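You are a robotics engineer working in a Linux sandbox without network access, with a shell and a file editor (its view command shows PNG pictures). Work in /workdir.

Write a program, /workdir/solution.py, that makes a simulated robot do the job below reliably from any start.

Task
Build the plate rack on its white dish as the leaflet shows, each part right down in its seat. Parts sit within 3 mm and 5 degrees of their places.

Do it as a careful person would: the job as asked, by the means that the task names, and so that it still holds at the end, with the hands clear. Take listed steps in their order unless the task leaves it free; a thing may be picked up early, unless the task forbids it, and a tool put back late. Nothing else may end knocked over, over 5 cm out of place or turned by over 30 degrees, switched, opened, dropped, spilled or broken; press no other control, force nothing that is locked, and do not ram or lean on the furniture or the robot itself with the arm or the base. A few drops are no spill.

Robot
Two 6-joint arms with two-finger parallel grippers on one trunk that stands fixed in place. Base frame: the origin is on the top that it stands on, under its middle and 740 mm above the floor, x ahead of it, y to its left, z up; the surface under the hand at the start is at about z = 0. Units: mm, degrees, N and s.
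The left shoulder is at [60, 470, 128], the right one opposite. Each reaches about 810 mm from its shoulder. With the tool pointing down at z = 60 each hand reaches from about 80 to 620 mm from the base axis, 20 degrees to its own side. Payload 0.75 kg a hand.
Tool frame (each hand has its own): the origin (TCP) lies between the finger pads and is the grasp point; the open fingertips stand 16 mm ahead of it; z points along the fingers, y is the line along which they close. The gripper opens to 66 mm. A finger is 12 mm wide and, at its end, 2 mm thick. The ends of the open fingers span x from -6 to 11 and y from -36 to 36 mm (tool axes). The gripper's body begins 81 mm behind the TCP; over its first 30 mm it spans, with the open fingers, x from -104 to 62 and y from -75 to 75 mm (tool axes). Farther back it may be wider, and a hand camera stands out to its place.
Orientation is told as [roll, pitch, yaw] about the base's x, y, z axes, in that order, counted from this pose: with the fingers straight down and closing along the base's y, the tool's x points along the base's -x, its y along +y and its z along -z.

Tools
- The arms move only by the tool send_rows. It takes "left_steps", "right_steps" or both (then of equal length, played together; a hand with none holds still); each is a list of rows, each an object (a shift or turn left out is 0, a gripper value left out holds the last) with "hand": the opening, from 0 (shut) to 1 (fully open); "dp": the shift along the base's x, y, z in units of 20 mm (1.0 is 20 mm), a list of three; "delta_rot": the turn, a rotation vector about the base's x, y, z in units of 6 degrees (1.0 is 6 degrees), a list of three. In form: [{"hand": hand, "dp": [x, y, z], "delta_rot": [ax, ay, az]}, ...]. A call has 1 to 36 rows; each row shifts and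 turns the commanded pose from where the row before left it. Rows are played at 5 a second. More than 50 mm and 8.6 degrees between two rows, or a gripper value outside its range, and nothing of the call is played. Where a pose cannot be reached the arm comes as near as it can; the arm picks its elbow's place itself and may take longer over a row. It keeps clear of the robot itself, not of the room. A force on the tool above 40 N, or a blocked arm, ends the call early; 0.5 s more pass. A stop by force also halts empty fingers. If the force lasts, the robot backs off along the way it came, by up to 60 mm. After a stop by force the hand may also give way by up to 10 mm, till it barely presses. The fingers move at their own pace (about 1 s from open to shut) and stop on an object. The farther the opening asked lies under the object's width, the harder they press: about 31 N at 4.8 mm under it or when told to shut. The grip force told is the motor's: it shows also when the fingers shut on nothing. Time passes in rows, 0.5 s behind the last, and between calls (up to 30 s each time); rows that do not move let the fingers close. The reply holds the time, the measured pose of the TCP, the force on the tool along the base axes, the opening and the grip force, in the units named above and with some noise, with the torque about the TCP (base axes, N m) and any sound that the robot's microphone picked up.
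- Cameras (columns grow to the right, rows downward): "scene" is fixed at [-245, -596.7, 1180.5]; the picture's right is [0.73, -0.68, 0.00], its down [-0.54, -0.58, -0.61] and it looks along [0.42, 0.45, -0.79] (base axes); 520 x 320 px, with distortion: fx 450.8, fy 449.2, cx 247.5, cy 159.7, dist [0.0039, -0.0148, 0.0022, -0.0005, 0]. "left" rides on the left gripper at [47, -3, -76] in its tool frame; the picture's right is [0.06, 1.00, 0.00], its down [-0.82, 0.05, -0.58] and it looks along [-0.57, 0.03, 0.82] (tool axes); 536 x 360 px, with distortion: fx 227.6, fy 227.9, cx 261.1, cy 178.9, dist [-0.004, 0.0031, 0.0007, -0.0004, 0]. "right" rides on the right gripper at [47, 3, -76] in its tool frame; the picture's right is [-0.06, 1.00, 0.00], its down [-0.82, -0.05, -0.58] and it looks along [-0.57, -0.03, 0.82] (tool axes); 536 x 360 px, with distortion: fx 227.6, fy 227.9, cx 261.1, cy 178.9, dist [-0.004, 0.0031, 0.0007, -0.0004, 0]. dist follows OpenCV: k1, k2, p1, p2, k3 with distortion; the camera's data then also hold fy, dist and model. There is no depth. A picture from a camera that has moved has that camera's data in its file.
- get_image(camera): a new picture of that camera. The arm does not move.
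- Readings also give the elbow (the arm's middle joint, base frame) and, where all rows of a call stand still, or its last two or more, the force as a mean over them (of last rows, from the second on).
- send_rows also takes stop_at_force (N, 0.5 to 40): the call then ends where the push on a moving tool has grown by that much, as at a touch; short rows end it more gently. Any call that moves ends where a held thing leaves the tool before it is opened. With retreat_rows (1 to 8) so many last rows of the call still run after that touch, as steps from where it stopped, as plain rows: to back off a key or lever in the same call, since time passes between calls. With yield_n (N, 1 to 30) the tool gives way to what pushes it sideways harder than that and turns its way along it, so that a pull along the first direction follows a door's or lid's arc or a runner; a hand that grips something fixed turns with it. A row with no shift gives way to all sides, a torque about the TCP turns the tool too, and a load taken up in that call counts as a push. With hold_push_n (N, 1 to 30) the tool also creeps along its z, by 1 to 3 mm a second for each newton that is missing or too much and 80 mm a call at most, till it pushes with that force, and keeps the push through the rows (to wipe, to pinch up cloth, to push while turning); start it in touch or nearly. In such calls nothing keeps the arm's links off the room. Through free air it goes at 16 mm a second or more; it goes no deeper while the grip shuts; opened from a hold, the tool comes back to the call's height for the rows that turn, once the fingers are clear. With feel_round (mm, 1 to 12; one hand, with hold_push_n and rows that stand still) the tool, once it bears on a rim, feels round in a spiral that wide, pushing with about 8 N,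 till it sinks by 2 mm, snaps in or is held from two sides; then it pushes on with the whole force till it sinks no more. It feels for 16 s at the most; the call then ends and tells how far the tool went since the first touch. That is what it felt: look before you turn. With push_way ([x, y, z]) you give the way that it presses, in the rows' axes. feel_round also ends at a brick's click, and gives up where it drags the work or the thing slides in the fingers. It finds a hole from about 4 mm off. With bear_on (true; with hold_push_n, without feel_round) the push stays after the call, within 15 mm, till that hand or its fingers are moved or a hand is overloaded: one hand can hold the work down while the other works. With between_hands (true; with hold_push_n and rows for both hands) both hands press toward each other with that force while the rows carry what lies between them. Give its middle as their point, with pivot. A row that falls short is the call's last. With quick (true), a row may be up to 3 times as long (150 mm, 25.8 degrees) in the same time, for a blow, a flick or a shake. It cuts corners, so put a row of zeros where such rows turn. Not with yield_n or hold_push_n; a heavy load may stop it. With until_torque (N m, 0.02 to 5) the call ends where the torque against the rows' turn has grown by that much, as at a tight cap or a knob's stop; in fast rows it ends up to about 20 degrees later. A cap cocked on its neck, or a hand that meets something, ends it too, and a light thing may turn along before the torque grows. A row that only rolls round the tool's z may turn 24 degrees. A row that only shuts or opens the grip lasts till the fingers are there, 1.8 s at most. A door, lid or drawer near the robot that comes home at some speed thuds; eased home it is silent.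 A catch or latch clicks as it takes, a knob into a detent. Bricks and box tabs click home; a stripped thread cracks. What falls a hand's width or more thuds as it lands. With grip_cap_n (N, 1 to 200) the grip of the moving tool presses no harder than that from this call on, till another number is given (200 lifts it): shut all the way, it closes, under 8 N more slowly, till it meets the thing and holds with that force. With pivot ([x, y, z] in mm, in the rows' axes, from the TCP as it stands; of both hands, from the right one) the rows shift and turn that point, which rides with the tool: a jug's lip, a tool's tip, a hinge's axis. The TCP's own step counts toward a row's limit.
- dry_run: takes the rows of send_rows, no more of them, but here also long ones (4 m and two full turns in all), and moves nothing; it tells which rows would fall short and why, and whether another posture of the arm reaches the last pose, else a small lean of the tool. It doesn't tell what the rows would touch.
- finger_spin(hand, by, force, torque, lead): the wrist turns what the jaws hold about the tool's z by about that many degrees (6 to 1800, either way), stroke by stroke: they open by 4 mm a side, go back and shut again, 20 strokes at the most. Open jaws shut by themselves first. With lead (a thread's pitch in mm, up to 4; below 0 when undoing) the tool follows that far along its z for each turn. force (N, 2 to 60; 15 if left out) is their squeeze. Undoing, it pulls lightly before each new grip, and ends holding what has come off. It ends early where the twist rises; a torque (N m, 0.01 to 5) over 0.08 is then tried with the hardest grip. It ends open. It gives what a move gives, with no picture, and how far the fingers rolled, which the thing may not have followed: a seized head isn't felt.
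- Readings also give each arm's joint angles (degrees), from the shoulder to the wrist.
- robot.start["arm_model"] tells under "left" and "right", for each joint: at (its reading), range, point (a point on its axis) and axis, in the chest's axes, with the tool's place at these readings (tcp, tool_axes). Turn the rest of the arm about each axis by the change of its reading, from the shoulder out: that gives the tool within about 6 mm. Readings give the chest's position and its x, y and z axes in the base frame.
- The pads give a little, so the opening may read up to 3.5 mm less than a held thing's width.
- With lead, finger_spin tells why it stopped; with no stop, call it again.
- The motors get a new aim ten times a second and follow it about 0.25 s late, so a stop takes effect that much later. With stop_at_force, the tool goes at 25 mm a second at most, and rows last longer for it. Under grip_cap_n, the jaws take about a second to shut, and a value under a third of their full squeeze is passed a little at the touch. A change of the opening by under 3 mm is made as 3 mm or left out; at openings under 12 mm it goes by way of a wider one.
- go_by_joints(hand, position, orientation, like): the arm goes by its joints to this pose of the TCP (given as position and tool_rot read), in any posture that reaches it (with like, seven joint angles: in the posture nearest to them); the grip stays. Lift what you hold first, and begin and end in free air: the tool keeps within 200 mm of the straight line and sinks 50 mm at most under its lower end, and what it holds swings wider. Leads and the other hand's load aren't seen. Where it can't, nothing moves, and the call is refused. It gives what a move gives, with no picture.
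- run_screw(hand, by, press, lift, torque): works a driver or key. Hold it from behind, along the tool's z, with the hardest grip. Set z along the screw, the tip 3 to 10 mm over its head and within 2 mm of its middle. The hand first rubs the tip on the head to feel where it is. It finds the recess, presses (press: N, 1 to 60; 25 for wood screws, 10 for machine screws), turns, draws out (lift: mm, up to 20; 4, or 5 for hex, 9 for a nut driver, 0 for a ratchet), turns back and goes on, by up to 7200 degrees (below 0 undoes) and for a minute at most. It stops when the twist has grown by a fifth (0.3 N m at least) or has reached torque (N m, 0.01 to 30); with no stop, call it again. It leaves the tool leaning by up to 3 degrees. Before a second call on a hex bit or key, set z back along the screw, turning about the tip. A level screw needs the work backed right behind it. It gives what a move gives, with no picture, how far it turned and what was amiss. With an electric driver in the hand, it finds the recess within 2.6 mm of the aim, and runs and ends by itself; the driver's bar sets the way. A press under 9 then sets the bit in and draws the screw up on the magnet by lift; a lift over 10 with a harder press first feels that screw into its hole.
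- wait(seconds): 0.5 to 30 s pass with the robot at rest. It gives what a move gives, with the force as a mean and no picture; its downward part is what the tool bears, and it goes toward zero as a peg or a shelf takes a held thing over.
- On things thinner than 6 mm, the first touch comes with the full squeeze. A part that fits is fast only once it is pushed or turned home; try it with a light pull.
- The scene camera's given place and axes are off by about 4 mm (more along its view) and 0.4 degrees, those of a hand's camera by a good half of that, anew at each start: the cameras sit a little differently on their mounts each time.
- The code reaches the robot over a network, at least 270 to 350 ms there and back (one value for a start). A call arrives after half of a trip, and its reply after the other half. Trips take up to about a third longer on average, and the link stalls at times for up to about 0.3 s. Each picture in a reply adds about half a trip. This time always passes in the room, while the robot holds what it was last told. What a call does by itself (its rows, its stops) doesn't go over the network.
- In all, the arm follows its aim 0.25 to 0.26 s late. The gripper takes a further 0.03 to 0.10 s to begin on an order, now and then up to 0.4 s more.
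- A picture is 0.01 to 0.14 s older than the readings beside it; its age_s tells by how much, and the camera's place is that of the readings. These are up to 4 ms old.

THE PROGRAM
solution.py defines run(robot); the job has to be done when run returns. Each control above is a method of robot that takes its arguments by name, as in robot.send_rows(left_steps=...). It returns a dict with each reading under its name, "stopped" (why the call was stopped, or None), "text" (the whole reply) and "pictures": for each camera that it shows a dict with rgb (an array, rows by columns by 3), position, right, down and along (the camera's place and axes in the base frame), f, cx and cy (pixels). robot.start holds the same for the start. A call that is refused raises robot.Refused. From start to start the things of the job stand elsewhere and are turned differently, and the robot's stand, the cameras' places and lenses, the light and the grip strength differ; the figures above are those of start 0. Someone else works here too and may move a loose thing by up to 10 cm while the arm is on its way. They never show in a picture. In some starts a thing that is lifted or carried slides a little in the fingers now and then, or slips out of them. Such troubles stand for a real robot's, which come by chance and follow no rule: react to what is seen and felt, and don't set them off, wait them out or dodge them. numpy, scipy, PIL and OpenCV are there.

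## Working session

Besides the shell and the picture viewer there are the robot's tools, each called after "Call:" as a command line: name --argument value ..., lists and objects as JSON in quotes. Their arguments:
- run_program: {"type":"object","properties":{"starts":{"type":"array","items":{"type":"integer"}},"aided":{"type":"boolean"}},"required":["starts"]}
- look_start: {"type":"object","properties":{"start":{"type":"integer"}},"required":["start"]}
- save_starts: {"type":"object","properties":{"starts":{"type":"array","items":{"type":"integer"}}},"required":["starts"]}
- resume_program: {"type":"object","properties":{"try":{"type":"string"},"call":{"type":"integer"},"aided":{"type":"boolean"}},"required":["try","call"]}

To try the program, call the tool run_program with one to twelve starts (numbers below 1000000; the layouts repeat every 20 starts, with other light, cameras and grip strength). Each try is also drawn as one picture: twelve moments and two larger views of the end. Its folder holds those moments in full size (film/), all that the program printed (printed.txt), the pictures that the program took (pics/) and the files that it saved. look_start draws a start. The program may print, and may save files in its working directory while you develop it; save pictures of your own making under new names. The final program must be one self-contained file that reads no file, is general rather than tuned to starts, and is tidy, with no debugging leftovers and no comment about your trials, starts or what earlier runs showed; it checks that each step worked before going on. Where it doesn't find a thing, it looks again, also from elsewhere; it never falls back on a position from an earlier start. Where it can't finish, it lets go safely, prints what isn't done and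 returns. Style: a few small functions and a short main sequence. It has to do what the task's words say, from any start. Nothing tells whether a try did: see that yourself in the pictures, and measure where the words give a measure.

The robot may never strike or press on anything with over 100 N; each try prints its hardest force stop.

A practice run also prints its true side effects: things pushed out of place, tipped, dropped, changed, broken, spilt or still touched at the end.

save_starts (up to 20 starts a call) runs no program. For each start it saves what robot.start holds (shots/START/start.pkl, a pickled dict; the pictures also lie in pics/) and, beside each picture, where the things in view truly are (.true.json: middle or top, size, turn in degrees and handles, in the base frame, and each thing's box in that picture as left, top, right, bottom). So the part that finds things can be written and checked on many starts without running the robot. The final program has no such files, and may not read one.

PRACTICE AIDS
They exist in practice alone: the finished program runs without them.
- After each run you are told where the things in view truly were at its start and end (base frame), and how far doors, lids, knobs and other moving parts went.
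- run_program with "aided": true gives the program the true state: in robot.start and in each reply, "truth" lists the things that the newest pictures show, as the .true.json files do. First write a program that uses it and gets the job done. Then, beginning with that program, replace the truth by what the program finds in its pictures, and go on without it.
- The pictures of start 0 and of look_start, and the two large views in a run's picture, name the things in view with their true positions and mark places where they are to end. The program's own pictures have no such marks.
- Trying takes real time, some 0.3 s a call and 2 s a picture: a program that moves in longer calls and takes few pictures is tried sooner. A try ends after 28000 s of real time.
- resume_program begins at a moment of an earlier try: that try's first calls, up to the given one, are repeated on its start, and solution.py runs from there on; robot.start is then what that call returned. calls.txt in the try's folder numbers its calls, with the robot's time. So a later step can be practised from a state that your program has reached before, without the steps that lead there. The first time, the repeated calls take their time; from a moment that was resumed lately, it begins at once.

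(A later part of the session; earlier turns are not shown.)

```bash
cd /workdir && wc -l src/* && cat src/a_geometry.py src/b_shapes.py src/c_vision.py
```

```text
  101 src/a_geometry.py
  168 src/b_shapes.py
  371 src/c_vision.py
  201 src/d_arm.py
  116 src/da_seats.py
  267 src/e_scene.py
  153 src/f_moves.py
  349 src/g_skills.py
  105 src/z_debug.py
 1831 total
"""Builds the plate rack on its dish in the leaflet's order: bars, rails, hoops, pegs, cup, divider.

Every thing has an edge model that is matched in the hand cameras' pictures.  One Kalman filter holds
the poses of all things together with the errors of both arms, so each picture both places the things
and calibrates the arm that took it.  Units are mm and radians, unless a name says degrees.
"""
from collections import namedtuple
from functools import lru_cache
from itertools import islice, product

import cv2
import numpy as np
from scipy.linalg import block_diag
from scipy.spatial.transform import Rotation

AXES = np.eye(3)
BOARD_TOP, WALL = 16.0, 575
RANDOM = np.random.default_rng(0)


class Trouble(Exception):
    """A step did not work; the text says what was seen or felt."""


class Impasse(Exception):
    """The job cannot be finished; the text says why."""


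def first(entry):
    return entry[0]


# ---------------------------------------------------------------- poses

def pose(position, rotation=AXES):
    T = np.eye(4)
    T[:3, :3], T[:3, 3] = rotation, position
    return T


def at(x=0, y=0, z=0, roll=0, pitch=0, yaw=0):
    """A pose from a position and three angles in degrees."""
    return pose((x, y, z), Rotation.from_euler("xyz", [roll, pitch, yaw], degrees=True).as_matrix())


def pointing_down(*args, **kwargs):
    """A tool pose, with the angles counted from fingers straight down."""
    return at(*args, **kwargs) @ at(pitch=180)


def framed(position, axes):
    """A pose from three axes that are only nearly square."""
    u, _, vt = np.linalg.svd(np.transpose(axes))
    return pose(position, u @ vt)


def inv(T):
    return pose(-T[:3, :3].T @ T[:3, 3], T[:3, :3].T)


def apply(T, points):
    return points @ T[:3, :3].T + T[:3, 3]


def raised(T, height):
    return pose((0, 0, height)) @ T


def pose_of(twist):
    return pose(twist[:3], cv2.Rodrigues(np.array(twist[3:], float))[0])


def twist_of(T):
    return np.r_[T[:3, 3], Rotation.from_matrix(T[:3, :3]).as_rotvec()]


def step_between(a, b):
    """The shift and the turn, both in base axes, that lead from pose a to pose b."""
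    return twist_of(pose(b[:3, 3] - a[:3, 3], b[:3, :3] @ a[:3, :3].T))


def stepped(T, step):
    return pose(T[:3, 3] + step[:3], pose_of(step)[:3, :3] @ T[:3, :3])


def adjoint(T):
    """The matrix that takes a twist from the frame T to the frame that T is given in."""
    (x, y, z), R = T[:3, 3], T[:3, :3]
    return np.block([[R, np.array([[0, -z, y], [z, 0, -x], [-y, x, 0]]) @ R], [0 * R, R]])


def spread(mm, degrees, frame=np.eye(4)):
    """The covariance of a twist with these deviations along and about the axes of a frame."""
    root = adjoint(frame) * np.r_[np.ones(3) * mm, np.ones(3) * np.radians(degrees)]
    return root @ root.T


def unit(vectors):
    return vectors / (np.linalg.norm(vectors, axis=-1, keepdims=True) + 1e-12)


# ---------------------------------------------------------------- shapes

WOOD, TEAL, PALE_TEAL, BLUE, WHITE, GREY, MIRROR, HOLE = range(8)


def spaced(a, b, step):
    a, b = np.array(a, float), np.array(b, float)
    length = np.linalg.norm(b - a)
    count, margin = max(1, round(length / step)), min(1 / length, 0.4)
    return a + (margin + (1 - 2 * margin) * (np.arange(count) + 0.5) / count)[:, None] * (b - a)


def edge_rows(points, way, face_a, face_b, colour, radius=0, width=0):
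    """Edge samples, one a row: point, direction, normals of its two faces, colour, a rod's radius and width."""
    vectors = [np.broadcast_to(v, points.shape) for v in (points, way, face_a, face_b)]
    return np.hstack(vectors + [np.tile([colour, radius, width], (len(points), 1))])


def box_edges(boxes, colour, steps=(4, 3, 4), above=-1.0):
    """The outer edges of a solid made of boxes (x0, x1, y0, y1, z0, z1)."""
    boxes = np.reshape(boxes, (-1, 3, 2)).astype(float)
    rows = []
    for box, i, side_j, side_k in product(boxes, range(3), (0, 1), (0, 1)):
        j, k = (i + 1) % 3, (i + 2) % 3
        ends = np.zeros((2, 3))
        ends[:, i], ends[:, j], ends[:, k] = box[i], box[j, side_j], box[k, side_k]
        points, a, b = spaced(*ends, steps[i]), AXES[j] * (2 * side_j - 1), AXES[k] * (2 * side_k - 1)
        buried = np.min([box_distance(points + 0.1 * way, boxes) for way in (a + b, a - b, b - a)], axis=0) == 0
        rows.append(edge_rows(points[~buried & (points[:, 2] > above)], AXES[i], a, b, colour))
    return np.vstack(rows)


def rod_edges(path, radius, colour, width=0):
    """The two sides of a rod; with a width, each side only counts where the other one is seen too."""
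    return np.vstack([edge_rows(spaced(a, b, 4), side * unit(np.subtract(b, a)), 0, 0, colour, radius, width)
                      for a, b in zip(path, path[1:]) for side in (1, -1)])


def ring_edges(centre, radius, colour, slopes=(90, 180), count=12):
    """A level circle between two faces, whose normals rise from the outward way by these degrees."""
    angles = (np.arange(count) + 0.5) * 2 * np.pi / count
    out = np.c_[np.cos(angles), np.sin(angles), 0 * angles]
    faces = [np.cos(slope) * out + np.sin(slope) * AXES[2] for slope in np.radians(slopes)]
    return edge_rows(centre + radius * out, np.cross(AXES[2], out), *faces, colour)


def tip_edges(centre, radius, colour):
    """The outline of an upright rod's rounded end."""
    rows = ring_edges(centre, 0, colour, count=16)
    return edge_rows(rows[:, :3], rows[:, 3:6], 0, 0, colour, radius)


def box_distance(points, boxes):
    """How far each point lies from the nearest box."""
    outside = np.maximum(boxes[:, :, 0] - points[:, None], points[:, None] - boxes[:, :, 1])
    return np.linalg.norm(np.maximum(outside, 0), axis=2).min(axis=1)


def walls(x, y, thickness, z0, z1, shift=0.0):
    """Four boxes round an opening of half sizes x and y, shifted along y."""
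    X, y0, y1 = x + thickness, shift - y, shift + y
    return [(-X, X, y0 - thickness, y0, z0, z1), (-X, X, y1, y1 + thickness, z0, z1),
            (-X, -x, y0, y1, z0, z1), (x, X, y0, y1, z0, z1)]


class Shape:
    """Edges to match in pictures, and boxes that hide what is behind them; the origin is under the middle."""

    def __init__(self, edges, boxes):
        self.edges = np.vstack(edges)
        self.boxes = np.reshape(boxes, (-1, 3, 2)).astype(float)
        self.size = self.boxes[:, :, 1].max(axis=0) - self.boxes[:, :, 0].min(axis=0)

    def plus(self, other, T):
        """This shape together with another at a pose that is square to its axes."""
        edges = other.edges[::2] @ block_diag(*[T[:3, :3].T] * 4, AXES) + np.r_[T[:3, 3], np.zeros(12)]
        boxes = np.sort(T[:3, :3] @ other.boxes + T[:3, 3:])
        return Shape([self.edges, edges], np.vstack([self.boxes, boxes]))


DISH_FLOOR, BAR_FRAMES, CUP_FRAME = 6.0, (-61.0, 139.0), -133.2
BAR_NOTCH, BAR_HOLE, RAIL_NOTCH, RAIL_HOLES = 46.0, 80.0, 100.0, np.arange(-75.0, 76, 30)


def dish_shape():
    frames = [box for y in BAR_FRAMES for box in walls(96.3, 9.75, 3.74, DISH_FLOOR, 14, y)]
    frames += walls(66, 28.85, 3.74, DISH_FLOOR, 14, CUP_FRAME)
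    return Shape([box_edges(frames, BLUE, (5, 1.7, 4), DISH_FLOOR + 1.5)], frames + walls(102.4, 171, 8.6, 0, 13.8))


def beam_shape(x, y, whole, notched, notch, gap, holes, radius):
    """A wooden beam: one layer of it is whole, the other has two notches, and its top has holes."""
    spans = [(-x, -notch - gap), (gap - notch, notch - gap), (notch + gap, x)]
    boxes = [(-x, x, -y, y, *whole)] + [(*span, -y, y, *notched) for span in spans]
    return Shape([box_edges(boxes, WOOD)] + [ring_edges(hole, radius, HOLE) for hole in holes], boxes)


def hoop_shape():
    """The steel of the top looks grey, while the legs mirror what is round them."""
    bend = [(36 + 10 * np.sin(a), 0, 86 + 10 * np.cos(a)) for a in np.radians([0, 30, 60, 90])]
    edges = [rod_edges([(-x, y, z) for x, y, z in bend[::-1]] + bend, 2.9, GREY, 5.8)]
    boxes = [(-40, 40, -2.3, 2.3, 93.7, 98.3)]
    for x in (-46, 46):
        edges += [rod_edges([(x, 0, 86), (x, 0, 3)], 2.9, MIRROR), tip_edges((x, 0, 3), 2.9, MIRROR)]
        boxes.append((x - 2.3, x + 2.3, -2.3, 2.3, 0, 90))
    return Shape(edges, boxes)


def cup_shape():
    sides = walls(62.25, 25.25, 2.75, 0, 85)
    ribs = [(x - 1.75, x + 1.75, y - 2.25, y + 2.25, 0, 82.9) for x in (-4.5, 4.5) for y in (-23, 23)]
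    sides.append((-62.25, 62.25, -25.25, 25.25, 0, 3.5))
    return Shape([box_edges(sides, TEAL), box_edges(ribs, TEAL, (1.5,) * 3, 82.7)], sides + ribs)


def peg_shape():
    ends = [ring_edges((0, 0, 55 + up * z), radius, PALE_TEAL, up * np.array(slopes), 20)
            for up in (-1, 1) for z, radius, slopes in ((55, 3.8, (90, 45)), (53.8, 5, (45, 0)))]
    return Shape([rod_edges([(0, 0, 1), (0, 0, 109)], 5, PALE_TEAL)] + ends, [(-3.5, 3.5, -3.5, 3.5, 0, 110)])


def block_shape(colour, *boxes, steps=(4, 3, 4)):
    return Shape([box_edges(boxes, colour, steps)], boxes)


SHAPES = {
    "dish": dish_shape(),
    "bar": beam_shape(95, 9, (0, 25.4), (25.4, 40), BAR_NOTCH, 8.36, [(x, 0, 39.5) for x in (-80, 80)], 5.35),
    "rail": beam_shape(125, 8, (10.3, 36), (0, 10.3), RAIL_NOTCH, 9.6, [(x, 0, 35.25) for x in RAIL_HOLES], 3.45),
    "hoop": hoop_shape(),
    "peg": peg_shape(),
    "cup": cup_shape(),
    "divider": block_shape(WHITE, (-24.5, 24.5, -2, 2, 0, 100), steps=(4, 0.6, 4)),
    "hoop stand": block_shape(WOOD, *[(x - 8.2, x + 8.2, -108.4, 108.4, 0, 31) for x in (-45.8, 45.8)]),
    "peg stand": block_shape(WOOD, (-95, 95, -10, 10, 0, 31)),
    "divider stand": block_shape(WOOD, (-31, 31, -8.9, 8.9, 0, 19.8)),
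}
STANDS = {"hoop stand": ("hoop", 27, [at(0, y, 4) for y in range(-90, 91, 36)]),
          "peg stand": ("peg", 27, [at(x, 0, 4) for x in range(-72, 73, 48)]),
          "divider stand": ("divider", 20, [at()])}
LIES = {"bar": [(0, 0), (90, 0), (180, 0), (0, 90)], "rail": [(0, 0), (90, 0), (180, 0), (0, 90)],
        "cup": [(0, 0), (90, 0), (180, 0), (0, 90)], "peg": [(0, 0), (90, 0)], "hoop": [(90, 0)], "divider": [(90, 0)]}


def resting(kind, roll=0, pitch=0):
    """The pose of a thing that rests on z = 0 with its middle over the origin, turned as one of its LIES tells."""
    size, turn = SHAPES[kind].size, at(roll=roll, pitch=pitch)
    return raised(turn @ at(z=-size[2] / 2), abs(turn[2, :3]) @ size / 2)


def finger_hulls(opening):
    """The corners of the two fingers and their knuckles in the tool frame."""
    back = [(-27, 6.5, -54), (-27, 25, -54), (19, 19, -35)]
    finger = back + [(7.5, 0, 17), (-2.5, 0, 17), (7.5, 2, 17), (19, 4, -35)]
    knuckle = back + [(26.7, 5, -47), (26.4, 23, -45), (27, 25, -50), (24, 24.5, -57), (18, 26, -67), (18, 6, -67)]
    return [np.add(hull, (0, opening / 2, 0)) * (1, side, 1) for hull in (finger, knuckle) for side in (1, -1)]


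def hand_boxes(opening):
    """Boxes that hold the fingers, the gripper's body and its camera, in the tool frame."""
    slices = [(-6, 11, 4, 11, 17), (-7, 11, 6, 5, 11), (-9, 12, 8, -1, 5), (-11, 13, 10, -8, -1),
              (-15, 16, 14, -20, -8), (-20, 19, 19, -35, -20), (-30, 28, 26, -81, -35)]
    fingers = [(x0, x1, *sorted([side * opening / 2, side * (opening / 2 + thick)]), z0, z1)
               for x0, x1, thick, z0, z1 in slices for side in (1, -1)]
    body = [(-104, 62, -75, 75, -160, -81), (-55, 55, -55, 55, -240, -160), (30, 72, -25, 25, -120, -66)]
    return np.reshape(fingers + body, (-1, 3, 2))


# ---------------------------------------------------------------- pictures

EDGE_BIAS = 0.5


def soft(x, width):
    return 1 / (1 + np.exp(-np.clip(x / width, -30, 30)))


def white_of(rgb):
    """The level of a picture's brightest tenth, with the tint of its brightest greys that aren't overexposed."""
    colours = cv2.GaussianBlur(rgb, (0, 0), 2).reshape(-1, 3).astype(np.float32)
    low, high = colours.min(axis=1), colours.max(axis=1)
    grey = (high < 240) & (low > 0.72 * high)
    tint = np.median(colours[grey & (low >= np.percentile(low[grey], 90))], axis=0)
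    return tint * np.percentile(low, 95) / tint.min()


def colour_maps(image):
    """For each colour of edge, how well each pixel of a white-balanced picture fits it."""
    red, green, blue = np.moveaxis(image, 2, 0)
    wood = soft(green - blue - 0.72 * (red - green), 0.006) * soft(red - blue - 0.25 * green - 0.03, 0.012)
    teal = soft(0.74 * green - red - 0.01, 0.012)
    pale_teal = soft(0.9 * green - red - 0.005, 0.012)
    frame = soft(blue - 1.06 * red - 0.01, 0.012) * (1 - teal) * soft(blue - 0.2, 0.03)
    lit, neutral = soft(green - 0.18, 0.03) * (1 - teal), soft(0.15 * green + 0.015 - abs(red - blue), 0.012)
    white = np.maximum(soft(image.min(axis=2) - 0.42, 0.05) * (1 - wood), 0.8 * lit * neutral)
    grey = lit * soft(0.25 * green + 0.01 - abs(red - blue), 0.02)
    mirror = np.maximum(grey, 0.75 * soft(red - 0.12, 0.025))
    return np.array([wood, teal, pale_teal, frame, white, grey, mirror, wood], np.float32)


def contrast(step, level):
    """From 0 to 1: how clear an edge is that has this step of colour at this brightness."""
    return step ** 2 / (step ** 2 + (0.07 * (level + 0.25)) ** 2) * (0.6 + 0.4 * step / (step + 0.15))


class View:
    """A hand camera's picture, with the arm's joint readings at that moment."""

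    def __init__(self, picture, arm):
        self.lens, self.arm, self.q = picture, arm, arm.q
        self.taken_from = self.camera()
        self.image = cv2.GaussianBlur(picture["rgb"].astype(np.float32), (0, 0), 0.5) / arm.white
        self.colours = colour_maps(self.image)
        self.free = np.pad(np.ones(np.subtract(self.image.shape[:2], 6), np.uint8), 3)
        self.free = self.free_of([apply(inv(arm.mount()), hull) for hull in finger_hulls(arm.opening)], 6)

    def camera(self):
        return self.arm.tool(self.q) @ self.arm.mount()

    def pixels(self, points):
        lens, depth = self.lens, np.maximum(points[..., 2], 3)
        a, b = np.clip(points[..., 0] / depth, -20, 20), np.clip(points[..., 1] / depth, -20, 20)
        (k1, k2, p1, p2, _), r = lens["dist"], np.minimum(a * a + b * b, 3)
        bulge = 1 + k1 * r + k2 * r * r
        return np.stack([(a * (bulge + 2 * (p1 * b + p2 * a)) + p2 * r) * lens["f"] + lens["cx"],
                         (b * (bulge + 2 * (p1 * b + p2 * a)) + p1 * r) * lens["fy"] + lens["cy"]], axis=-1)

    def cells(self, pixels):
        """The row and column of each pixel, kept within the picture."""
        cells = np.clip(pixels.round().astype(int), 0, np.subtract(self.free.shape[::-1], 1))
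        return cells[..., 1], cells[..., 0]

    def free_of(self, hulls, margin):
        """The mask of usable pixels without those near these convex solids (camera frame)."""
        covered = np.zeros_like(self.free)
< truncated lines 348-400 >
...[:, 2:] - shade[:, :-2]
    step = cv2.GaussianBlur(np.linalg.norm(change, axis=2), (3, 1), 0)
    before, step, after = step[:, 2:-4], step[:, 3:-3], step[:, 4:-2]
    fits = sum(profile(view.colours[c]) * (colours == c)[:, None] for c in set(colours))
    inner, outer = fits[:, 1:-7], fits[:, 7:-1]
    suits = np.where(crease[:, None], np.maximum(inner, outer) * (0.3 + 0.7 * np.minimum(inner, outer)),
                     inner * (1 - 0.4 * outer))
    suits = np.where((colours == HOLE)[:, None], inner * (change[:, 3:-3].sum(axis=2) < 0), suits)
    suits = suits * ((step > before) & (step >= after)) * profile(view.free)[:, 4:-4]
    fine = 0.25 * np.clip((before - after) / np.minimum(before - 2 * step + after, -1e-6), -1, 1)
    return offsets[4:-4] + fine, suits * contrast(step, shade[:, 4:-4].mean(axis=2))


def edges_across(view, pixels, normals, crease, colours, widths, reach):
    """Like single_edges, but a sample with a width suits much less where no edge faces it that far off."""
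    offsets, suits = single_edges(view, pixels, normals, crease, colours, reach)
    rod = widths > 0
    if rod.any():
        opposite = (pixels - widths[:, None] * normals)[rod], -normals[rod], crease[rod], colours[rod]
        other = cv2.dilate(single_edges(view, *opposite, reach)[1][:, ::-1], np.ones((1, 5)))
        suits[rod] *= 0.35 + 0.85 * np.minimum(other / 0.3, 1)
    return offsets, suits


def met_edges(suits, moves, blur):
    """For each row of pixel moves, one for each sample: how many samples then lie on an edge that suits them."""
    table = cv2.GaussianBlur(cv2.dilate(suits.astype(np.float32), np.ones((1, int(2 * blur) | 1))), (0, 1), blur)
    columns = np.clip((2 * moves).round().astype(int) + table.shape[1] // 2, 0, table.shape[1] - 1)
    return table[np.arange(len(table)), columns].sum(axis=1)


def coarse_twist(shifts, root, suits, reach):
    """A random search within the covariance root @ root.T for the twist that meets the most edges."""
    some = RANDOM.permutation(len(shifts))[:300]
    modes = root @ np.linalg.svd(shifts[some] @ root, full_matrices=False)[2][:8].T
    tries = RANDOM.normal(size=(100 * reach, modes.shape[1]))
    for width in (0.4, 0.25, 0.15, 0.1):
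        scores = met_edges(suits[some], tries @ (shifts[some] @ modes).T, reach / 5) - 0.5 * (tries ** 2).sum(axis=1)
        best = tries[np.argsort(-scores)[:25]]
        tries = np.vstack([best, np.repeat(best, reach, 0) + width * RANDOM.normal(size=(25 * reach, len(best.T)))])
    return modes @ best[0]


def neighbouring_twist(twist, origin, prior, information, shifts, suits, reach):
    """The best twist along the ways that change each of its numbers at the least cost, to leave a wrong edge."""
    ways = np.linalg.inv(np.linalg.inv(prior) + information)
    ways /= np.percentile(np.abs(shifts @ ways), 98, axis=0) + 1e-9
    tries = twist + (np.arange(-reach, reach + 1)[:, None, None] * ways.T).reshape(-1, len(twist))
    scores = met_edges(suits, (tries - origin) @ shifts.T, 1.5)
    return tries[np.argmax(scores - 0.25 * (tries @ np.linalg.inv(prior) * tries).sum(axis=1))]


def fine_twist(twist, prior, shifts, offsets, suits, widths):
    """Draws the samples to the edges near them; gives the twist, the information on it and each sample's score."""
    for width in widths:
        votes = suits * np.exp(-0.5 * ((offsets - (shifts @ twist)[:, None]) / width) ** 2)
        weights = 1 / (votes.sum(axis=1) + 0.15)
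        information = shifts.T @ (shifts * (weights * votes.sum(axis=1))[:, None])
        pull = shifts.T @ (weights * (votes * offsets).sum(axis=1))
        twist = prior @ np.linalg.solve(np.eye(len(prior)) + information @ prior, pull)
    return twist, information, votes.max(axis=1)


def last_twist(twist, prior, shifts, offsets, suits, owners):
    """Like fine_twist, but light and blur may make each thing's outline seem a little swollen or shrunk."""
    size, swell = len(twist), EDGE_BIAS ** 2 * np.eye(owners.shape[1])
    twist, full, scores = fine_twist(np.r_[twist, 0 * owners[0]], block_diag(prior, swell), np.c_[shifts, owners],
                                     offsets, suits, (1.5, 1.2, 1, 0.8, 0.8))
    shared = full[:size, size:] @ np.linalg.solve(full[size:, size:] + np.linalg.inv(swell), full[size:, :size])
    return twist[:size], full[:size, :size] - shared, scores


def grade(scores, shifts):
    """How well samples match: their mean, but less if those that fix the place along one of the axes don't."""
    if len(scores) < 10:
        return 0.0
    share = unit(shifts[:, :3]) ** 2
    share /= share.max(axis=0) + 0.01
    return min(scores.mean(), 1.5 * ((scores @ share + 0.8) / (share.sum(axis=0) + 2)).min())


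def match(view, group, prior, others):
    """Fits (shape, pose in the camera frame) pairs to a picture, starting from a joint covariance.

    Gives their twists, the information that the picture holds on these, and each one's grade and sample count.
    """
    twist, root, reach = np.zeros(len(prior)), np.linalg.cholesky(prior), None
    while reach != 3:
        placed = [(shape, T @ pose_of(part)) for (shape, T), part in zip(group, twist.reshape(-1, 6))]
        found = [visible_edges(view, *placed[k], placed[:k] + placed[k + 1:] + others) for k in range(len(group))]
        owner = np.concatenate([np.full(len(edges[0]), k) for k, edges in enumerate(found)])
        if len(owner) < 6:
            return 0 * twist, 0 * prior, np.zeros(len(group)), np.zeros(len(group))
        *samples, own_shifts = map(np.concatenate, zip(*found))
        shifts = (np.eye(len(group))[owner][:, :, None] * own_shifts[:, None]).reshape(len(owner), -1)
        doubt = np.percentile(np.linalg.norm(shifts @ root, axis=1), 90)
        reach = int(np.clip(4 * doubt + 1, 12, 36)) if reach is None else 12 if reach > 12 else 3
        (offsets, suits), origin = edges_across(view, *samples, reach), twist
        data = prior, shifts, offsets + (shifts @ origin)[:, None], suits
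        if reach > 3:
            twist = twist + coarse_twist(shifts, root * min(1.5, reach / (3 * doubt)), suits, reach)
            twist, information, _ = fine_twist(twist, *data, (2.5, 2, 1.5))
            for _ in range(3):
                twist = neighbouring_twist(twist, origin, prior, information, shifts, suits, 10)
                twist, information, _ = fine_twist(twist, *data, (1.5, 1.2))
    twist, information, scores = last_twist(twist, *data, np.eye(len(group))[owner])
    grades = [grade(scores[owner == k], own_shifts[owner == k]) for k in range(len(group))]
    return twist, information, np.array(grades), np.bincount(owner, minlength=len(group))


def edge_evidence(view, colour):
    """For twelve directions of the outward normal: is there an edge of this colour near each pixel?"""
    dx, dy = (cv2.Sobel(view.image, -1, *order) / 8 for order in ((1, 0), (0, 1)))
    xx, xy, yy = ((a * b) @ np.ones(3, np.float32) for a, b in ((dx, dx), (dx, dy), (dy, dy)))
    clear, doubled = contrast(0.8 * np.sqrt(xx + yy), view.image[..., 1]), np.arctan2(2 * xy, xx - yy)
    maps = []
    for angle in np.arange(12, dtype=np.float32) * np.float32(np.pi / 6):
        inner, outer = (np.roll(view.colours[colour], (round(k * np.sin(angle)), round(k * np.cos(angle))), (0, 1))
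                        for k in (2, -2))
        maps.append(cv2.dilate(clear * (np.cos(doubled - 2 * angle) > 0.7) * inner * (1 - 0.4 * outer), None,
                               iterations=3))
    return maps


def coloured_poses(view, edges, layers, attitude, free):
    """Of all places near the camera, but for the leaflet's, and all turns: those that put samples on their colours."""
    into_camera, reach = inv(view.camera()), np.linalg.norm(edges[:, :2], axis=1).max()
    spots = np.mgrid[60:660:5, -580:580:5, 0:1].reshape(3, -1).T
    spots = spots[(spots[:, 0] < 540) | (abs(spots[:, 1]) > 200)] @ into_camera[:3, :3].T
    middles = spots + apply(into_camera @ attitude, edges[:, :3].mean(axis=0))
    rows, columns = view.cells(view.pixels(middles))
    spots = spots[(np.linalg.norm(middles, axis=1) < 450) & (rows > 0) & (rows < 300)
                  & (columns > 0) & (columns < free.shape[1] - 1)].astype(np.float32)
    turns = np.array([into_camera @ at(yaw=yaw) @ attitude for yaw in np.arange(0, 360, np.clip(300 / reach, 3, 6))])
    worth = free * np.where([cv2.dilate(layer, None, iterations=3) > 0.4 for layer in view.colours], 2, -3)
    turn, spot = np.indices((len(turns), len(spots))).reshape(2, -1)
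    credit = np.zeros(len(turn), np.int16)
    for point, layer in zip(edges[:30, :3], layers):
        offsets = (turns @ np.r_[point, 1])[:, :3].astype(np.float32)
        credit += worth[layer][view.cells(view.pixels(offsets[turn] + spots[spot]))]
        keep = credit >= min(np.percentile(credit, 55 if len(credit) > 3000 else 0), credit.max() - 4)
        turn, spot, credit = turn[keep], spot[keep], credit[keep]
    keep = np.argsort(-credit)[:2000]
    poses = turns[turn[keep]]
    poses[:, :3, 3] += spots[spot[keep]]
    return poses


def likely_poses(view, shape, attitude, free, count=3):
    """Scans a picture for a shape that rests in this attitude; gives the best (score, pose) pairs."""
    edges = RANDOM.permutation(shape.edges[shape.edges[:, 12] != HOLE])[:160]
    colours, layer = np.unique(edges[:, 12].astype(int), return_inverse=True)
    telling = edges[np.argsort(edges[:, 12] == MIRROR, kind="stable")]
    poses = coloured_poses(view, telling, telling[:, 12].astype(int), attitude, free)
    evidence = np.array([edge_evidence(view, colour) for colour in colours])
    points, normals, facing, _ = outline(edges, poses)
    cells = view.cells(view.pixels(points))
    direction = np.round(np.arctan2(normals[..., 1], normals[..., 0]) * 6 / np.pi).astype(int) % 12
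    scores = (facing * free[cells] * (evidence[(layer, direction) + cells] - 0.25)).sum(axis=1) / facing.sum(axis=1)
    best, middles = [], points.mean(axis=1)
    for _ in range(count):
        k = scores.argmax()
        best.append((scores[k], view.camera() @ poses[k]))
        scores[np.linalg.norm(middles - middles[k], axis=1) < 15] = -1
    return best


# ---------------------------------------------------------------- rods that lie anyhow

def slant_of(vectors):
    """Which of twelve slants in a picture is the nearest to each vector."""
    return np.round(np.arctan2(vectors[..., 1], vectors[..., 0]) * 12 / np.pi).astype(int) % 12


def unexplained(view, placed):
    """For each slant of the normal: the pixels that are not near such an edge of these (edges, pose) pairs."""
    marks = np.zeros((12, *view.free.shape), np.uint8)
    for edges, T in placed:
        points, normals, facing, _ = outline(edges, inv(view.taken_from) @ T)
        for aside in (-1, 0, 1):
            marks[((slant_of(normals[facing]) + aside) % 12, *view.cells(view.pixels(points[facing])))] = 1
    return [1 - cv2.dilate(layer, np.ones((7, 7))) for layer in marks]


def rod_evidence(view, colour, radius, masks):
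    """For each slant of the normal: how much each pixel lies between two edges of a rod of this colour."""
    maps, (y, x), ways = [], np.mgrid[-5:6, -5:6], [(np.cos(a), np.sin(a)) for a in np.arange(12) * np.pi / 12]
    kernels = [(x * c + y * s) * np.exp(-(x * c + y * s) ** 2 / 1.2 - (y * c - x * s) ** 2 / 18) for c, s in ways]
    steps = np.array([np.linalg.norm(cv2.filter2D(view.image, -1, k / abs(k).sum()), axis=2) for k in kernels])
    for (c, s), step, mask in zip(ways, steps, masks):
        def both_sides(image, far):
            return [np.roll(image, (round(k * s), round(k * c)), (0, 1)) for k in (far, -far)]

        peak = step >= np.max(both_sides(step, 1) + [0.8 * steps.max(axis=0)], axis=0)
        edge = cv2.dilate(contrast(step, view.image[..., 1]) * peak * mask, np.ones((2, 2)))
        rod = np.max([np.minimum(*both_sides(edge, radius * scale)) for scale in (0.7, 1, 1.4)], axis=0)
        maps.append(cv2.dilate(rod * view.colours[colour], None) - 0.1)
    return np.array(maps)


def rod_support(sights, poses, rods):
    """For each pose: how well these samples of rods lie on the evidence of all (view, evidence) pairs."""
    total, (points, ways) = 0, np.float32([rods[:, :3], rods[:, 3:6]])
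    for view, evidence in sights:
        T = np.swapaxes(inv(view.taken_from) @ poses, 1, 2).astype(np.float32)
        p, w = points @ T[:, :3, :3] + T[:, 3:, :3], ways @ T[:, :3, :3]
        slants = (slant_of(w[..., :2] * p[..., 2:] - p[..., :2] * w[..., 2:]) + 6) % 12
        total = total + evidence[(slants, *view.cells(view.pixels(p)))].mean(axis=1)
    return total


def best_apart(points, scores, cell, count):
    """The indices of the best points, at most one from each cube of this size."""
    order = np.argsort(-scores)[:100000]
    return order[np.sort(np.unique((points[order] / cell).round(), axis=0, return_index=True)[1])[:count]]


def many_poses(positions, turns):
    poses = np.tile(np.eye(4), (len(turns), 1, 1))
    poses[:, :3, 3], poses[:, :3, :3] = positions, Rotation.from_rotvec(turns).as_matrix()
    return poses


def likely_rods(sights, spots):
    """Poses whose z axes run along a piece of rod that the views agree on, at some of these spots."""
    votes = sum(evidence.max(axis=0)[view.cells(view.pixels(apply(inv(view.taken_from), spots)))]
                for view, evidence in sights)
    spots = np.repeat(spots[best_apart(spots, votes, 5, 2500)], 100, axis=0)
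    poses = many_poses(spots, Rotation.random(len(spots), RANDOM).as_rotvec())
    piece = edge_rows(np.arange(-32, 33, 8)[:, None] * AXES[2], AXES[2], 0, 0, 0)
    return poses[best_apart(spots, rod_support(sights, poses, piece), 15, 150)]


def rod_poses(sights, rods, spots, floor):
    """The best (score, pose) pairs for a thing made of these rods that lies or leans anyhow above the floor."""
    def scored(poses):
        points = np.swapaxes(poses[:, :3] @ np.c_[rods[:, :3], np.ones(len(rods))].T, 1, 2)
        sunk = np.maximum(floor(points) - points[..., 2], 0).max(axis=1)
        return points.mean(axis=1), rod_support(sights, poses, rods) - 0.02 * len(sights) * sunk

    anchors = np.array([inv(pose(rod[:3], Rotation.align_vectors(rod[3:6], AXES[2])[0].as_matrix())) for rod in rods])
    spins = many_poses(0, RANDOM.uniform(0, 7, (150000, 1)) * AXES[2])
    poses = RANDOM.choice(likely_rods(sights, spots), len(spins)) @ spins @ RANDOM.choice(anchors, len(spins))
    poses, middle = poses[best_apart(*scored(poses), 8, 200)], pose(rods[:, :3].mean(axis=0))
    for mm in (4, 3, 2, 1.5, 1):
        twists = RANDOM.normal(0, mm, (2, 60, 3)) * (np.arange(60) > 0)[:, None]
        tries = poses[:, None] @ middle @ many_poses(twists[0], twists[1] / 50) @ inv(middle)
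        poses = tries[np.arange(len(poses)), scored(np.vstack(tries))[1].reshape(-1, 60).argmax(axis=1)]
    middles, scores = scored(poses)
    return [(scores[k], poses[k]) for k in best_apart(middles, scores, 15, 6)]
```

```bash
cd /workdir && cat src/d_arm.py src/da_seats.py
```

```text
# ---------------------------------------------------------------- arms

JOINTS = [0, 1, 3, 4, 5, 6]
FULL_OPENING, EMPTY = 66.0, 0.5
PADS = at(z=10)
BASE, OFFSET, SAG, GAIN, DRIFT, MOUNT = range(6)
ARM_DOUBT = np.array([[6, 6, 4, *np.radians([1.0, 1.0, 1.5])],
                      np.radians([2.5] * 6),
                      np.radians([0, 0.4, 0.6, 0.8, 0.8, 0]),
                      [0.01] * 6,
                      [0.8, 0.8, 0.8, *np.radians([0.2] * 3)],
                      [2, 2, 2, *np.radians([0.3] * 3)]])
DEAD_BAND = np.radians([0.16, 0.28, 0.45, 0.13, 0.2, 0.13])
DEAD_BAND_PER_LOAD, GIVE_PER_LOAD = np.radians([[0, 0.07, 0, 0, 0, 0], [0, 0.14, 0.09, 0.8, 0, 0]])


def eased(count):
    """Fractions of a way that starts and ends gently."""
    return (1 - np.cos(np.arange(1, count + 1) * np.pi / count)) / 2


class Arm:
    """One arm: its readings, a model of where its tool truly is, and moves that allow for joint friction."""

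    def __init__(self, robot, side, slot):
        start, self.robot, self.side, self.slot = robot.start, robot, side, slot
        model, chest = start["arm_model"][side], framed(start["chest position"], start["chest axes"])
        self.zero, self.limits = (np.radians(model[key])[JOINTS] for key in ("at", "range"))
        self.hinges = apply(chest, np.array(model["point"])[JOINTS])
        self.axes = unit(np.array(model["axis"])[JOINTS] @ chest[:3, :3].T)
        self.home = chest @ framed(model["tcp"], model["tool_axes"])
        self.error, self.load, self.sign = np.zeros((6, 6)), 0.0, np.sign(self.hinges[0, 1])
        self.move, self.held, self.origin = None, None, None
        self.read(start)
        self.way, self.last_seen_from = np.zeros(6), self.chain(self.q)[0]
        self.command = self.aim(self.q)
        self.camera_place = inv(self.last_seen_from) @ self.camera_of(start["pictures"][side])
        self.white = white_of(start["pictures"][side]["rgb"])

    @staticmethod
    def camera_of(picture):
        return framed(picture["position"], [picture[axis] for axis in ("right", "down", "along")])

    def read(self, reply):
        told = pointing_down(*reply[self.side + "_position"], *reply[self.side + "_tool_rot"])
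        self.q = self.invert(self.chain, told, np.radians(reply[self.side + "_joint angles"])[JOINTS])[0]
        self.opening, self.push = reply[self.side + "_opening"], reply[self.side + "_ft_force"][2]

    def chain(self, q):
        """The tool's pose at these joint angles and the twist of each joint, as a column."""
        T, axes, hinges = np.eye(4), [], []
        for axis, hinge, angle in zip(self.axes, self.hinges, q - self.zero):
            axes.append(T[:3, :3] @ axis)
            hinges.append(apply(T, hinge))
            turn = cv2.Rodrigues(axis * angle)[0]
            T = T @ pose(hinge - turn @ hinge, turn)
        return T @ self.home, np.c_[np.cross(hinges, axes), axes].T, hinges

    def weight_torques(self, q):
        """What the links' weight and the load put on each joint, in N m."""
        T, twists, hinges = self.chain(q)
        masses = [(0.8, (hinges[1] + hinges[2]) / 2, 2), (0.8, (hinges[2] + hinges[4]) / 2, 3),
                  (0.9, apply(T, -110 * AXES[2]), 6), (self.load, T[:3, 3], 6)]
        return sum(-9.81e-3 * kg * (twists[2] + twists[3] * y - twists[4] * x) * (np.arange(6) < joints)
                   for kg, (x, y, _), joints in masses)

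    def true_chain(self, q):
        """Like chain, with the arm's errors as far as they are known."""
        error, foot = self.error, pose(self.hinges[0])
        T, twists, hinges = self.chain(q + error[OFFSET] + error[SAG] * self.weight_torques(q)
                                       + error[GAIN] * (q - self.zero))
        stand = foot @ pose_of(error[BASE]) @ inv(foot)
        return stand @ T @ pose_of(error[DRIFT]), adjoint(stand) @ twists, apply(stand, np.array(hinges))

    def tool(self, q=None):
        return self.true_chain(self.q if q is None else q)[0]

    def mount(self):
        return self.camera_place @ pose_of(self.error[MOUNT])

    def twists(self, q, size, camera=False):
        """How the tool, or its camera, moves with each number of the filter's state."""
        T, joints, _ = self.true_chain(q)
        matrix = np.zeros((6, size))
        matrix[:, self.slot] = np.hstack([adjoint(pose(self.hinges[0])), joints, joints * self.weight_torques(q),
                                          joints * (q - self.zero), adjoint(T), adjoint(T @ self.mount()) * camera])
        return matrix

    def correct(self, change):
        self.error += change.reshape(6, 6)

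    @staticmethod
    def invert(chain, goal, q):
        """Joint angles near q that bring the tool to the goal, and whether they get it there."""
        weight = np.array([1, 1, 1, 200, 200, 200])
        for _ in range(25):
            T, twists = chain(q)[:2]
            miss = step_between(T, goal) * weight
            if np.linalg.norm(miss) < 0.01:
                return q, True
            slope = adjoint(pose(-T[:3, 3])) @ twists * weight[:, None]
            step = np.linalg.solve(slope.T @ slope + 4 * np.eye(6), slope.T @ miss)
            q = (q + step * min(1, 0.5 / np.abs(step).max()) + np.pi) % (2 * np.pi) - np.pi
        return q, False

    def solve(self, goal, margin=3, seed=None):
        """The readings at which the tool truly is at the goal; None if that is out of reach or near the wall."""
        if seed is None:
            x, y, _ = apply(goal, -200 * AXES[2]) - self.hinges[1]
            seed = np.array([-np.arctan2(y, x), 0.2, 1.3, 0, 1.5, 0])
            seed[5] = np.arctan2(*(inv(goal) @ self.chain(seed)[0])[1::-1, 0])
        q, there = self.invert(self.true_chain, goal, seed)
        room = np.minimum(q - self.limits[:, 0], self.limits[:, 1] - q) - np.radians([0, 0, 22, 0, 0, 0])
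        off_the_wall = self.true_chain(q)[2][:, 1].max() < WALL - 55
        return q if there and off_the_wall and np.degrees(room.min()) > margin else None

    def picture(self):
        picture = self.robot.get_image(camera=self.side)["pictures"][self.side]
        self.q = self.invert(self.chain, self.camera_of(picture) @ inv(self.camera_place), self.q)[0]
        return View(picture, self)

    def send(self, rows, **options):
        """Plays rows; tells why the robot stopped them, if it did, which puts its command where the tool is."""
        for first in range(0, len(rows), 36):
            reply = self.robot.send_rows(**{self.side + "_steps": rows[first:first + 36]}, **options)
            self.read(reply)
            if options: LOG('send', options, [l for l in reply['text'].splitlines() if 'went' in l], reply[self.side+'_ft_force'])
            if reply["stopped"]:
                self.command, self.way = self.chain(self.q)[0], np.zeros(6)
                return reply["stopped"]
        return None

    def aim(self, q):
        """The pose to command for these readings, allowing for the arm's sag and each joint's friction."""
        load = self.weight_torques(q)
        return self.chain(q - GIVE_PER_LOAD * load + self.way * (DEAD_BAND + DEAD_BAND_PER_LOAD * abs(load)))[0]

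    def follow(self, path):
        """Plays joint readings, one a row; a share of what the tool misses the last by is allowed for from now on."""
        rows = []
        for before, q in zip([self.q] + path, path):
            self.way = np.clip(self.way + np.clip((q - before) / np.radians(0.04), -0.6, 0.6), -1, 1)
            last, self.command = self.command, self.aim(q)
            step = step_between(last, self.command) / np.repeat([20, np.radians(6)], 3)
            count = int(max(np.linalg.norm(step[:3]) / 2.4, np.linalg.norm(step[3:]) / 1.4)) + 1
            rows += [{"dp": (step[:3] / count).tolist(), "delta_rot": (step[3:] / count).tolist()}] * count
        stopped = self.send(rows)
        if stopped:
            raise Trouble(f"the {self.side} arm was stopped: {stopped}")
        miss = step_between(self.chain(path[-1])[0], self.chain(self.q)[0])
        self.command = stepped(self.command, 0.6 * miss / max(1, np.linalg.norm(miss[:3]) / 5))

    def slide(self, goal, speed=8.0):
        """Moves the tool straight to the goal, at so many mm a row."""
        start, q, path = self.tool(), self.q, []
        step = step_between(start, goal)
        for part in eased(int(max(np.linalg.norm(step[:3]), 200 * np.linalg.norm(step[3:])) / speed) + 5):
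            q, there = self.invert(self.true_chain, stepped(start, part * step), q)
            if not there:
                raise Trouble(f"the {self.side} arm cannot reach that far")
            path.append(q)
        self.follow(path)

    def settle(self, goal, points=np.zeros(3), within=1.0):
        """Slides again and again until these points of the tool frame are where the goal puts them."""
        for tries in range(7):
            miss = np.linalg.norm((apply(self.tool(), points) - apply(goal, points)) * (1, 1, 0.5), axis=-1).max()
            LOG('  settle', (apply(self.tool(), points) - apply(goal, points)).ravel())
            if miss < within + 0.1 * tries ** 2:
                return
            self.slide(goal)
        raise Trouble(f"the {self.side} arm stays {miss:.1f} mm off its aim")

    def sink_to(self, goal, points):
        """Like settle, but the tool doesn't go back up, since it would then swerve on its further way down."""
        for tries in range(6):
            self.slide(raised(goal, min(0, self.tool()[2, 3] - goal[2, 3] - 0.3)))
            miss = apply(self.tool(), points) - apply(goal, points)
            LOG('  sink', miss.ravel())
            if np.linalg.norm(miss[:, :2], axis=1).max() < 0.9 + 0.15 * tries or miss[:, 2].min() < -3:
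                return

    def feel_down(self):
        """Has the robot feel round for a hole under what it holds and press it in."""
        if not self.send([{}] * 5, hold_push_n=9, push_way=[0, 0, -1], feel_round=2.5):
            self.touch_down(35, 1.4, 2)

    def touch_down(self, depth, step, force):
        """Goes down by this depth at the most, so many mm a row, till it meets this force."""
        rows = [{"dp": [0, 0, -step / 20]}] * round(depth / step)
        self.command = raised(self.command, -step * len(rows))
        self.send(rows, stop_at_force=force)

    def set_opening(self, opening):
        if abs(opening - self.opening) > 1:
            self.send([{"hand": opening / FULL_OPENING}] * 2)

    def close(self):
        self.send([{"hand": 0.0}] * 3)


# ---------------------------------------------------------------- seats and grips

SLENDER = ("hoop", "peg", "divider")
WEIGHTS = dict(bar=0.08, rail=0.09, hoop=0.06, peg=0.01, cup=0.08, divider=0.02)
FEET = {kind: np.array([(-x, 0, 0), (x, 0, 0)], float)
        for kind, x in dict(bar=95, rail=100, hoop=46, peg=0, cup=65, divider=24.5).items()}


@lru_cache
def turns_of(kind):
    """The turns that leave a part as it was."""
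    flips = [at()] + [at(z=SHAPES[kind].size[2], roll=180)] * (kind in ("peg", "divider"))
    return [flip @ at(yaw=yaw) for flip in flips for yaw in range(0, 360, 45 if kind == "peg" else 180)]


def upright(kind, T):
    return max((T @ turn)[2, 2] for turn in turns_of(kind)) > 0.9


class Seat:
    """Where a part can be set: its x axis runs between two points of what bears it, and it sinks in so deep."""

    def __init__(self, kind, depth, *ends, offset=np.eye(4)):
        self.kind, self.depth, self.ends, self.offset = kind, depth, ends, offset
        self.part, self.setbacks = None, 0

    @classmethod
    def on(cls, fixture, kind, depth, offset):
        return cls(kind, depth, (fixture, (-1, 0, 0)), (fixture, (1, 0, 0)), offset=offset)

    def bearers(self):
        return [bearer.part if isinstance(bearer, Seat) else bearer for bearer, _ in self.ends]

    def place(self):
        a, b = (apply(bearer.T, np.array(point)) for bearer, (_, point) in zip(self.bearers(), self.ends))
        return at(*(a + b) / 2, yaw=np.degrees(np.arctan2(*(b - a)[1::-1]))) @ self.offset

    def overlook(self):
        """The height from which the camera sees this seat past a held part."""
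        return self.depth + 22 if self.kind in SLENDER else 85

    def fixture(self):
        bearer = self.bearers()[0]
        return bearer.seat.fixture() if bearer.seat else bearer

    def turn_for(self, part):
        """Of the ways round that a part can have in this seat, the nearest to the one that it has now."""
        return min(turns_of(self.kind), key=lambda turn: np.linalg.norm((self.place() @ turn - part.world())[:3, :3]))

    def miss(self, part):
        """How far a part's feet and middle are beside and above their places in this seat, at the most."""
        points = np.vstack([FEET[self.kind], part.shape.size * (0, 0, 0.5)])
        offsets = apply(part.world(), points) - apply(self.place() @ self.turn_for(part), points)
        return np.linalg.norm(offsets[:, :2], axis=1).max(), offsets[:, 2].max()

    def check(self):
        """Frees the seat and raises Trouble unless its part has been seen to sit well."""
        part, (beside, above) = self.part, self.miss(self.part)
        LOG('  check', self.kind, round(beside, 1), round(above, 1), self.part.hits, 'lean', round(np.degrees(np.arccos(min(1, abs(part.T[2, 2])))), 1))
        lean, slack = np.degrees(np.arccos(min(1, abs(part.T[2, 2])))), 0.4 * self.setbacks
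        if not part.hits or max(beside, above) > 2.8 + slack or lean > (1.5 if self.kind == "hoop" else 4) + slack:
            part.unseat()
            raise Trouble(f"the {self.kind} is {max(beside, above):.1f} mm and {lean:.1f} degrees off its seat"
                          if part.hits else f"the {self.kind} is not seen in its seat")


def rack_seats(dish):
    """All seats in the leaflet's order; like parts go from the far side of the arm that sets them."""
    bars = [Seat.on(dish, "bar", 8, at(0, y, DISH_FLOOR)) for y in BAR_FRAMES]
    rails = [Seat("rail", 24, *[(bar, (x, 0, 16)) for bar in bars]) for x in (-BAR_NOTCH, BAR_NOTCH)]
    hoops = [Seat("hoop", 20.5, *[(rail, (x, 0, 15.5)) for rail in rails]) for x in RAIL_HOLES]
    pegs = [Seat("peg", 20, *[(bar, (x + side, 0, 20)) for side in (-1, 1)])
            for bar in bars[::-1] for x in (BAR_HOLE, -BAR_HOLE)]
    cup = Seat.on(dish, "cup", 8, at(0, CUP_FRAME, DISH_FLOOR))
    divider = Seat("divider", 81.5, (cup, (0, -25, 3.5)), (cup, (0, 25, 3.5)))
    return bars + rails + hoops + pegs + [cup, divider]


Grip = namedtuple("Grip", "tool width for_fallen", defaults=[False])


def upright_grips(width, height, shifts, leans):
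    return [Grip(pointing_down(x, 0, height, pitch=lean), width) for x in shifts for lean in leans]


def lying_grips(kind, lie, width, spots, leans):
    """Grips for a fallen part that lean toward +x of its resting place, so that the hand can stand it up."""
    return [Grip(inv(lie @ resting(kind, 90)) @ at(*spot, pitch=lean) @ pointing_down(yaw=yaw), width, True)
            for spot in spots for lean in leans for yaw in (180, 0)]


def turning_grips(kind, shift, lean):
    """Grips for a block on its side or upside down; those that lean near its end can stand it on the other."""
    _, width, tall = SHAPES[kind].size
    spot = inv(resting(kind, 180)) @ at(shift, 0, tall - 11, pitch=lean)
    upside_down = [Grip(spot @ pointing_down(yaw=yaw), width, True) for yaw in (180, 0)]
    on_its_side = [lying_grips(kind, at(yaw=yaw), tall, [(shift + 5, 0, 22.5)], [lean]) for yaw in (0, 180)]
    return upside_down + (sum(on_its_side, []) if tall < FULL_OPENING else [])


TOP_AHEAD = at(yaw=90)
GRIPS = {
    "bar": upright_grips(18, 29, (0, -20, 20), (-10, -20, -30)) + upright_grips(18, 39, (0, -20, 20), [-20])
    + upright_grips(18, 29, [0], [30]) + turning_grips("bar", 64, 30) + turning_grips("bar", 0, 10),
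    "rail": upright_grips(16, 24, (0, -25), (-20, -30, -40)) + upright_grips(16, 34, (0, -25), [-30])
    + upright_grips(16, 24, [0], [30]) + turning_grips("rail", 60, 30) + turning_grips("rail", 0, 10),
    "hoop": [Grip(pointing_down(0, 0, 96, roll=-25) @ at(z=-10), 5.8)]
    + lying_grips("hoop", TOP_AHEAD, 5.8, [(32, -46, 14), (32, 46, 14)], (35, 45)),
    "peg": upright_grips(10, 82, [0], (-10, 0, -20)) + lying_grips("peg", TOP_AHEAD, 10, [(32, 0, 14)], (35, 45)),
    "cup": [Grip(pointing_down(x, y, 76), 2.75) for x in (-22, 22) for y in (-26.6, 26.6)]
    + upright_grips(56, 64, [0], (0, -35, 35)) + turning_grips("cup", 30, 30)
    + lying_grips("cup", TOP_AHEAD, 2.75, [(39, -63.6, 32), (39, 63.6, 32)], [45]),
    "divider": upright_grips(4, 91, [0], (0, -15)) + lying_grips("divider", TOP_AHEAD, 49, [(35, 0, 14)], (35, 45)),
}
```

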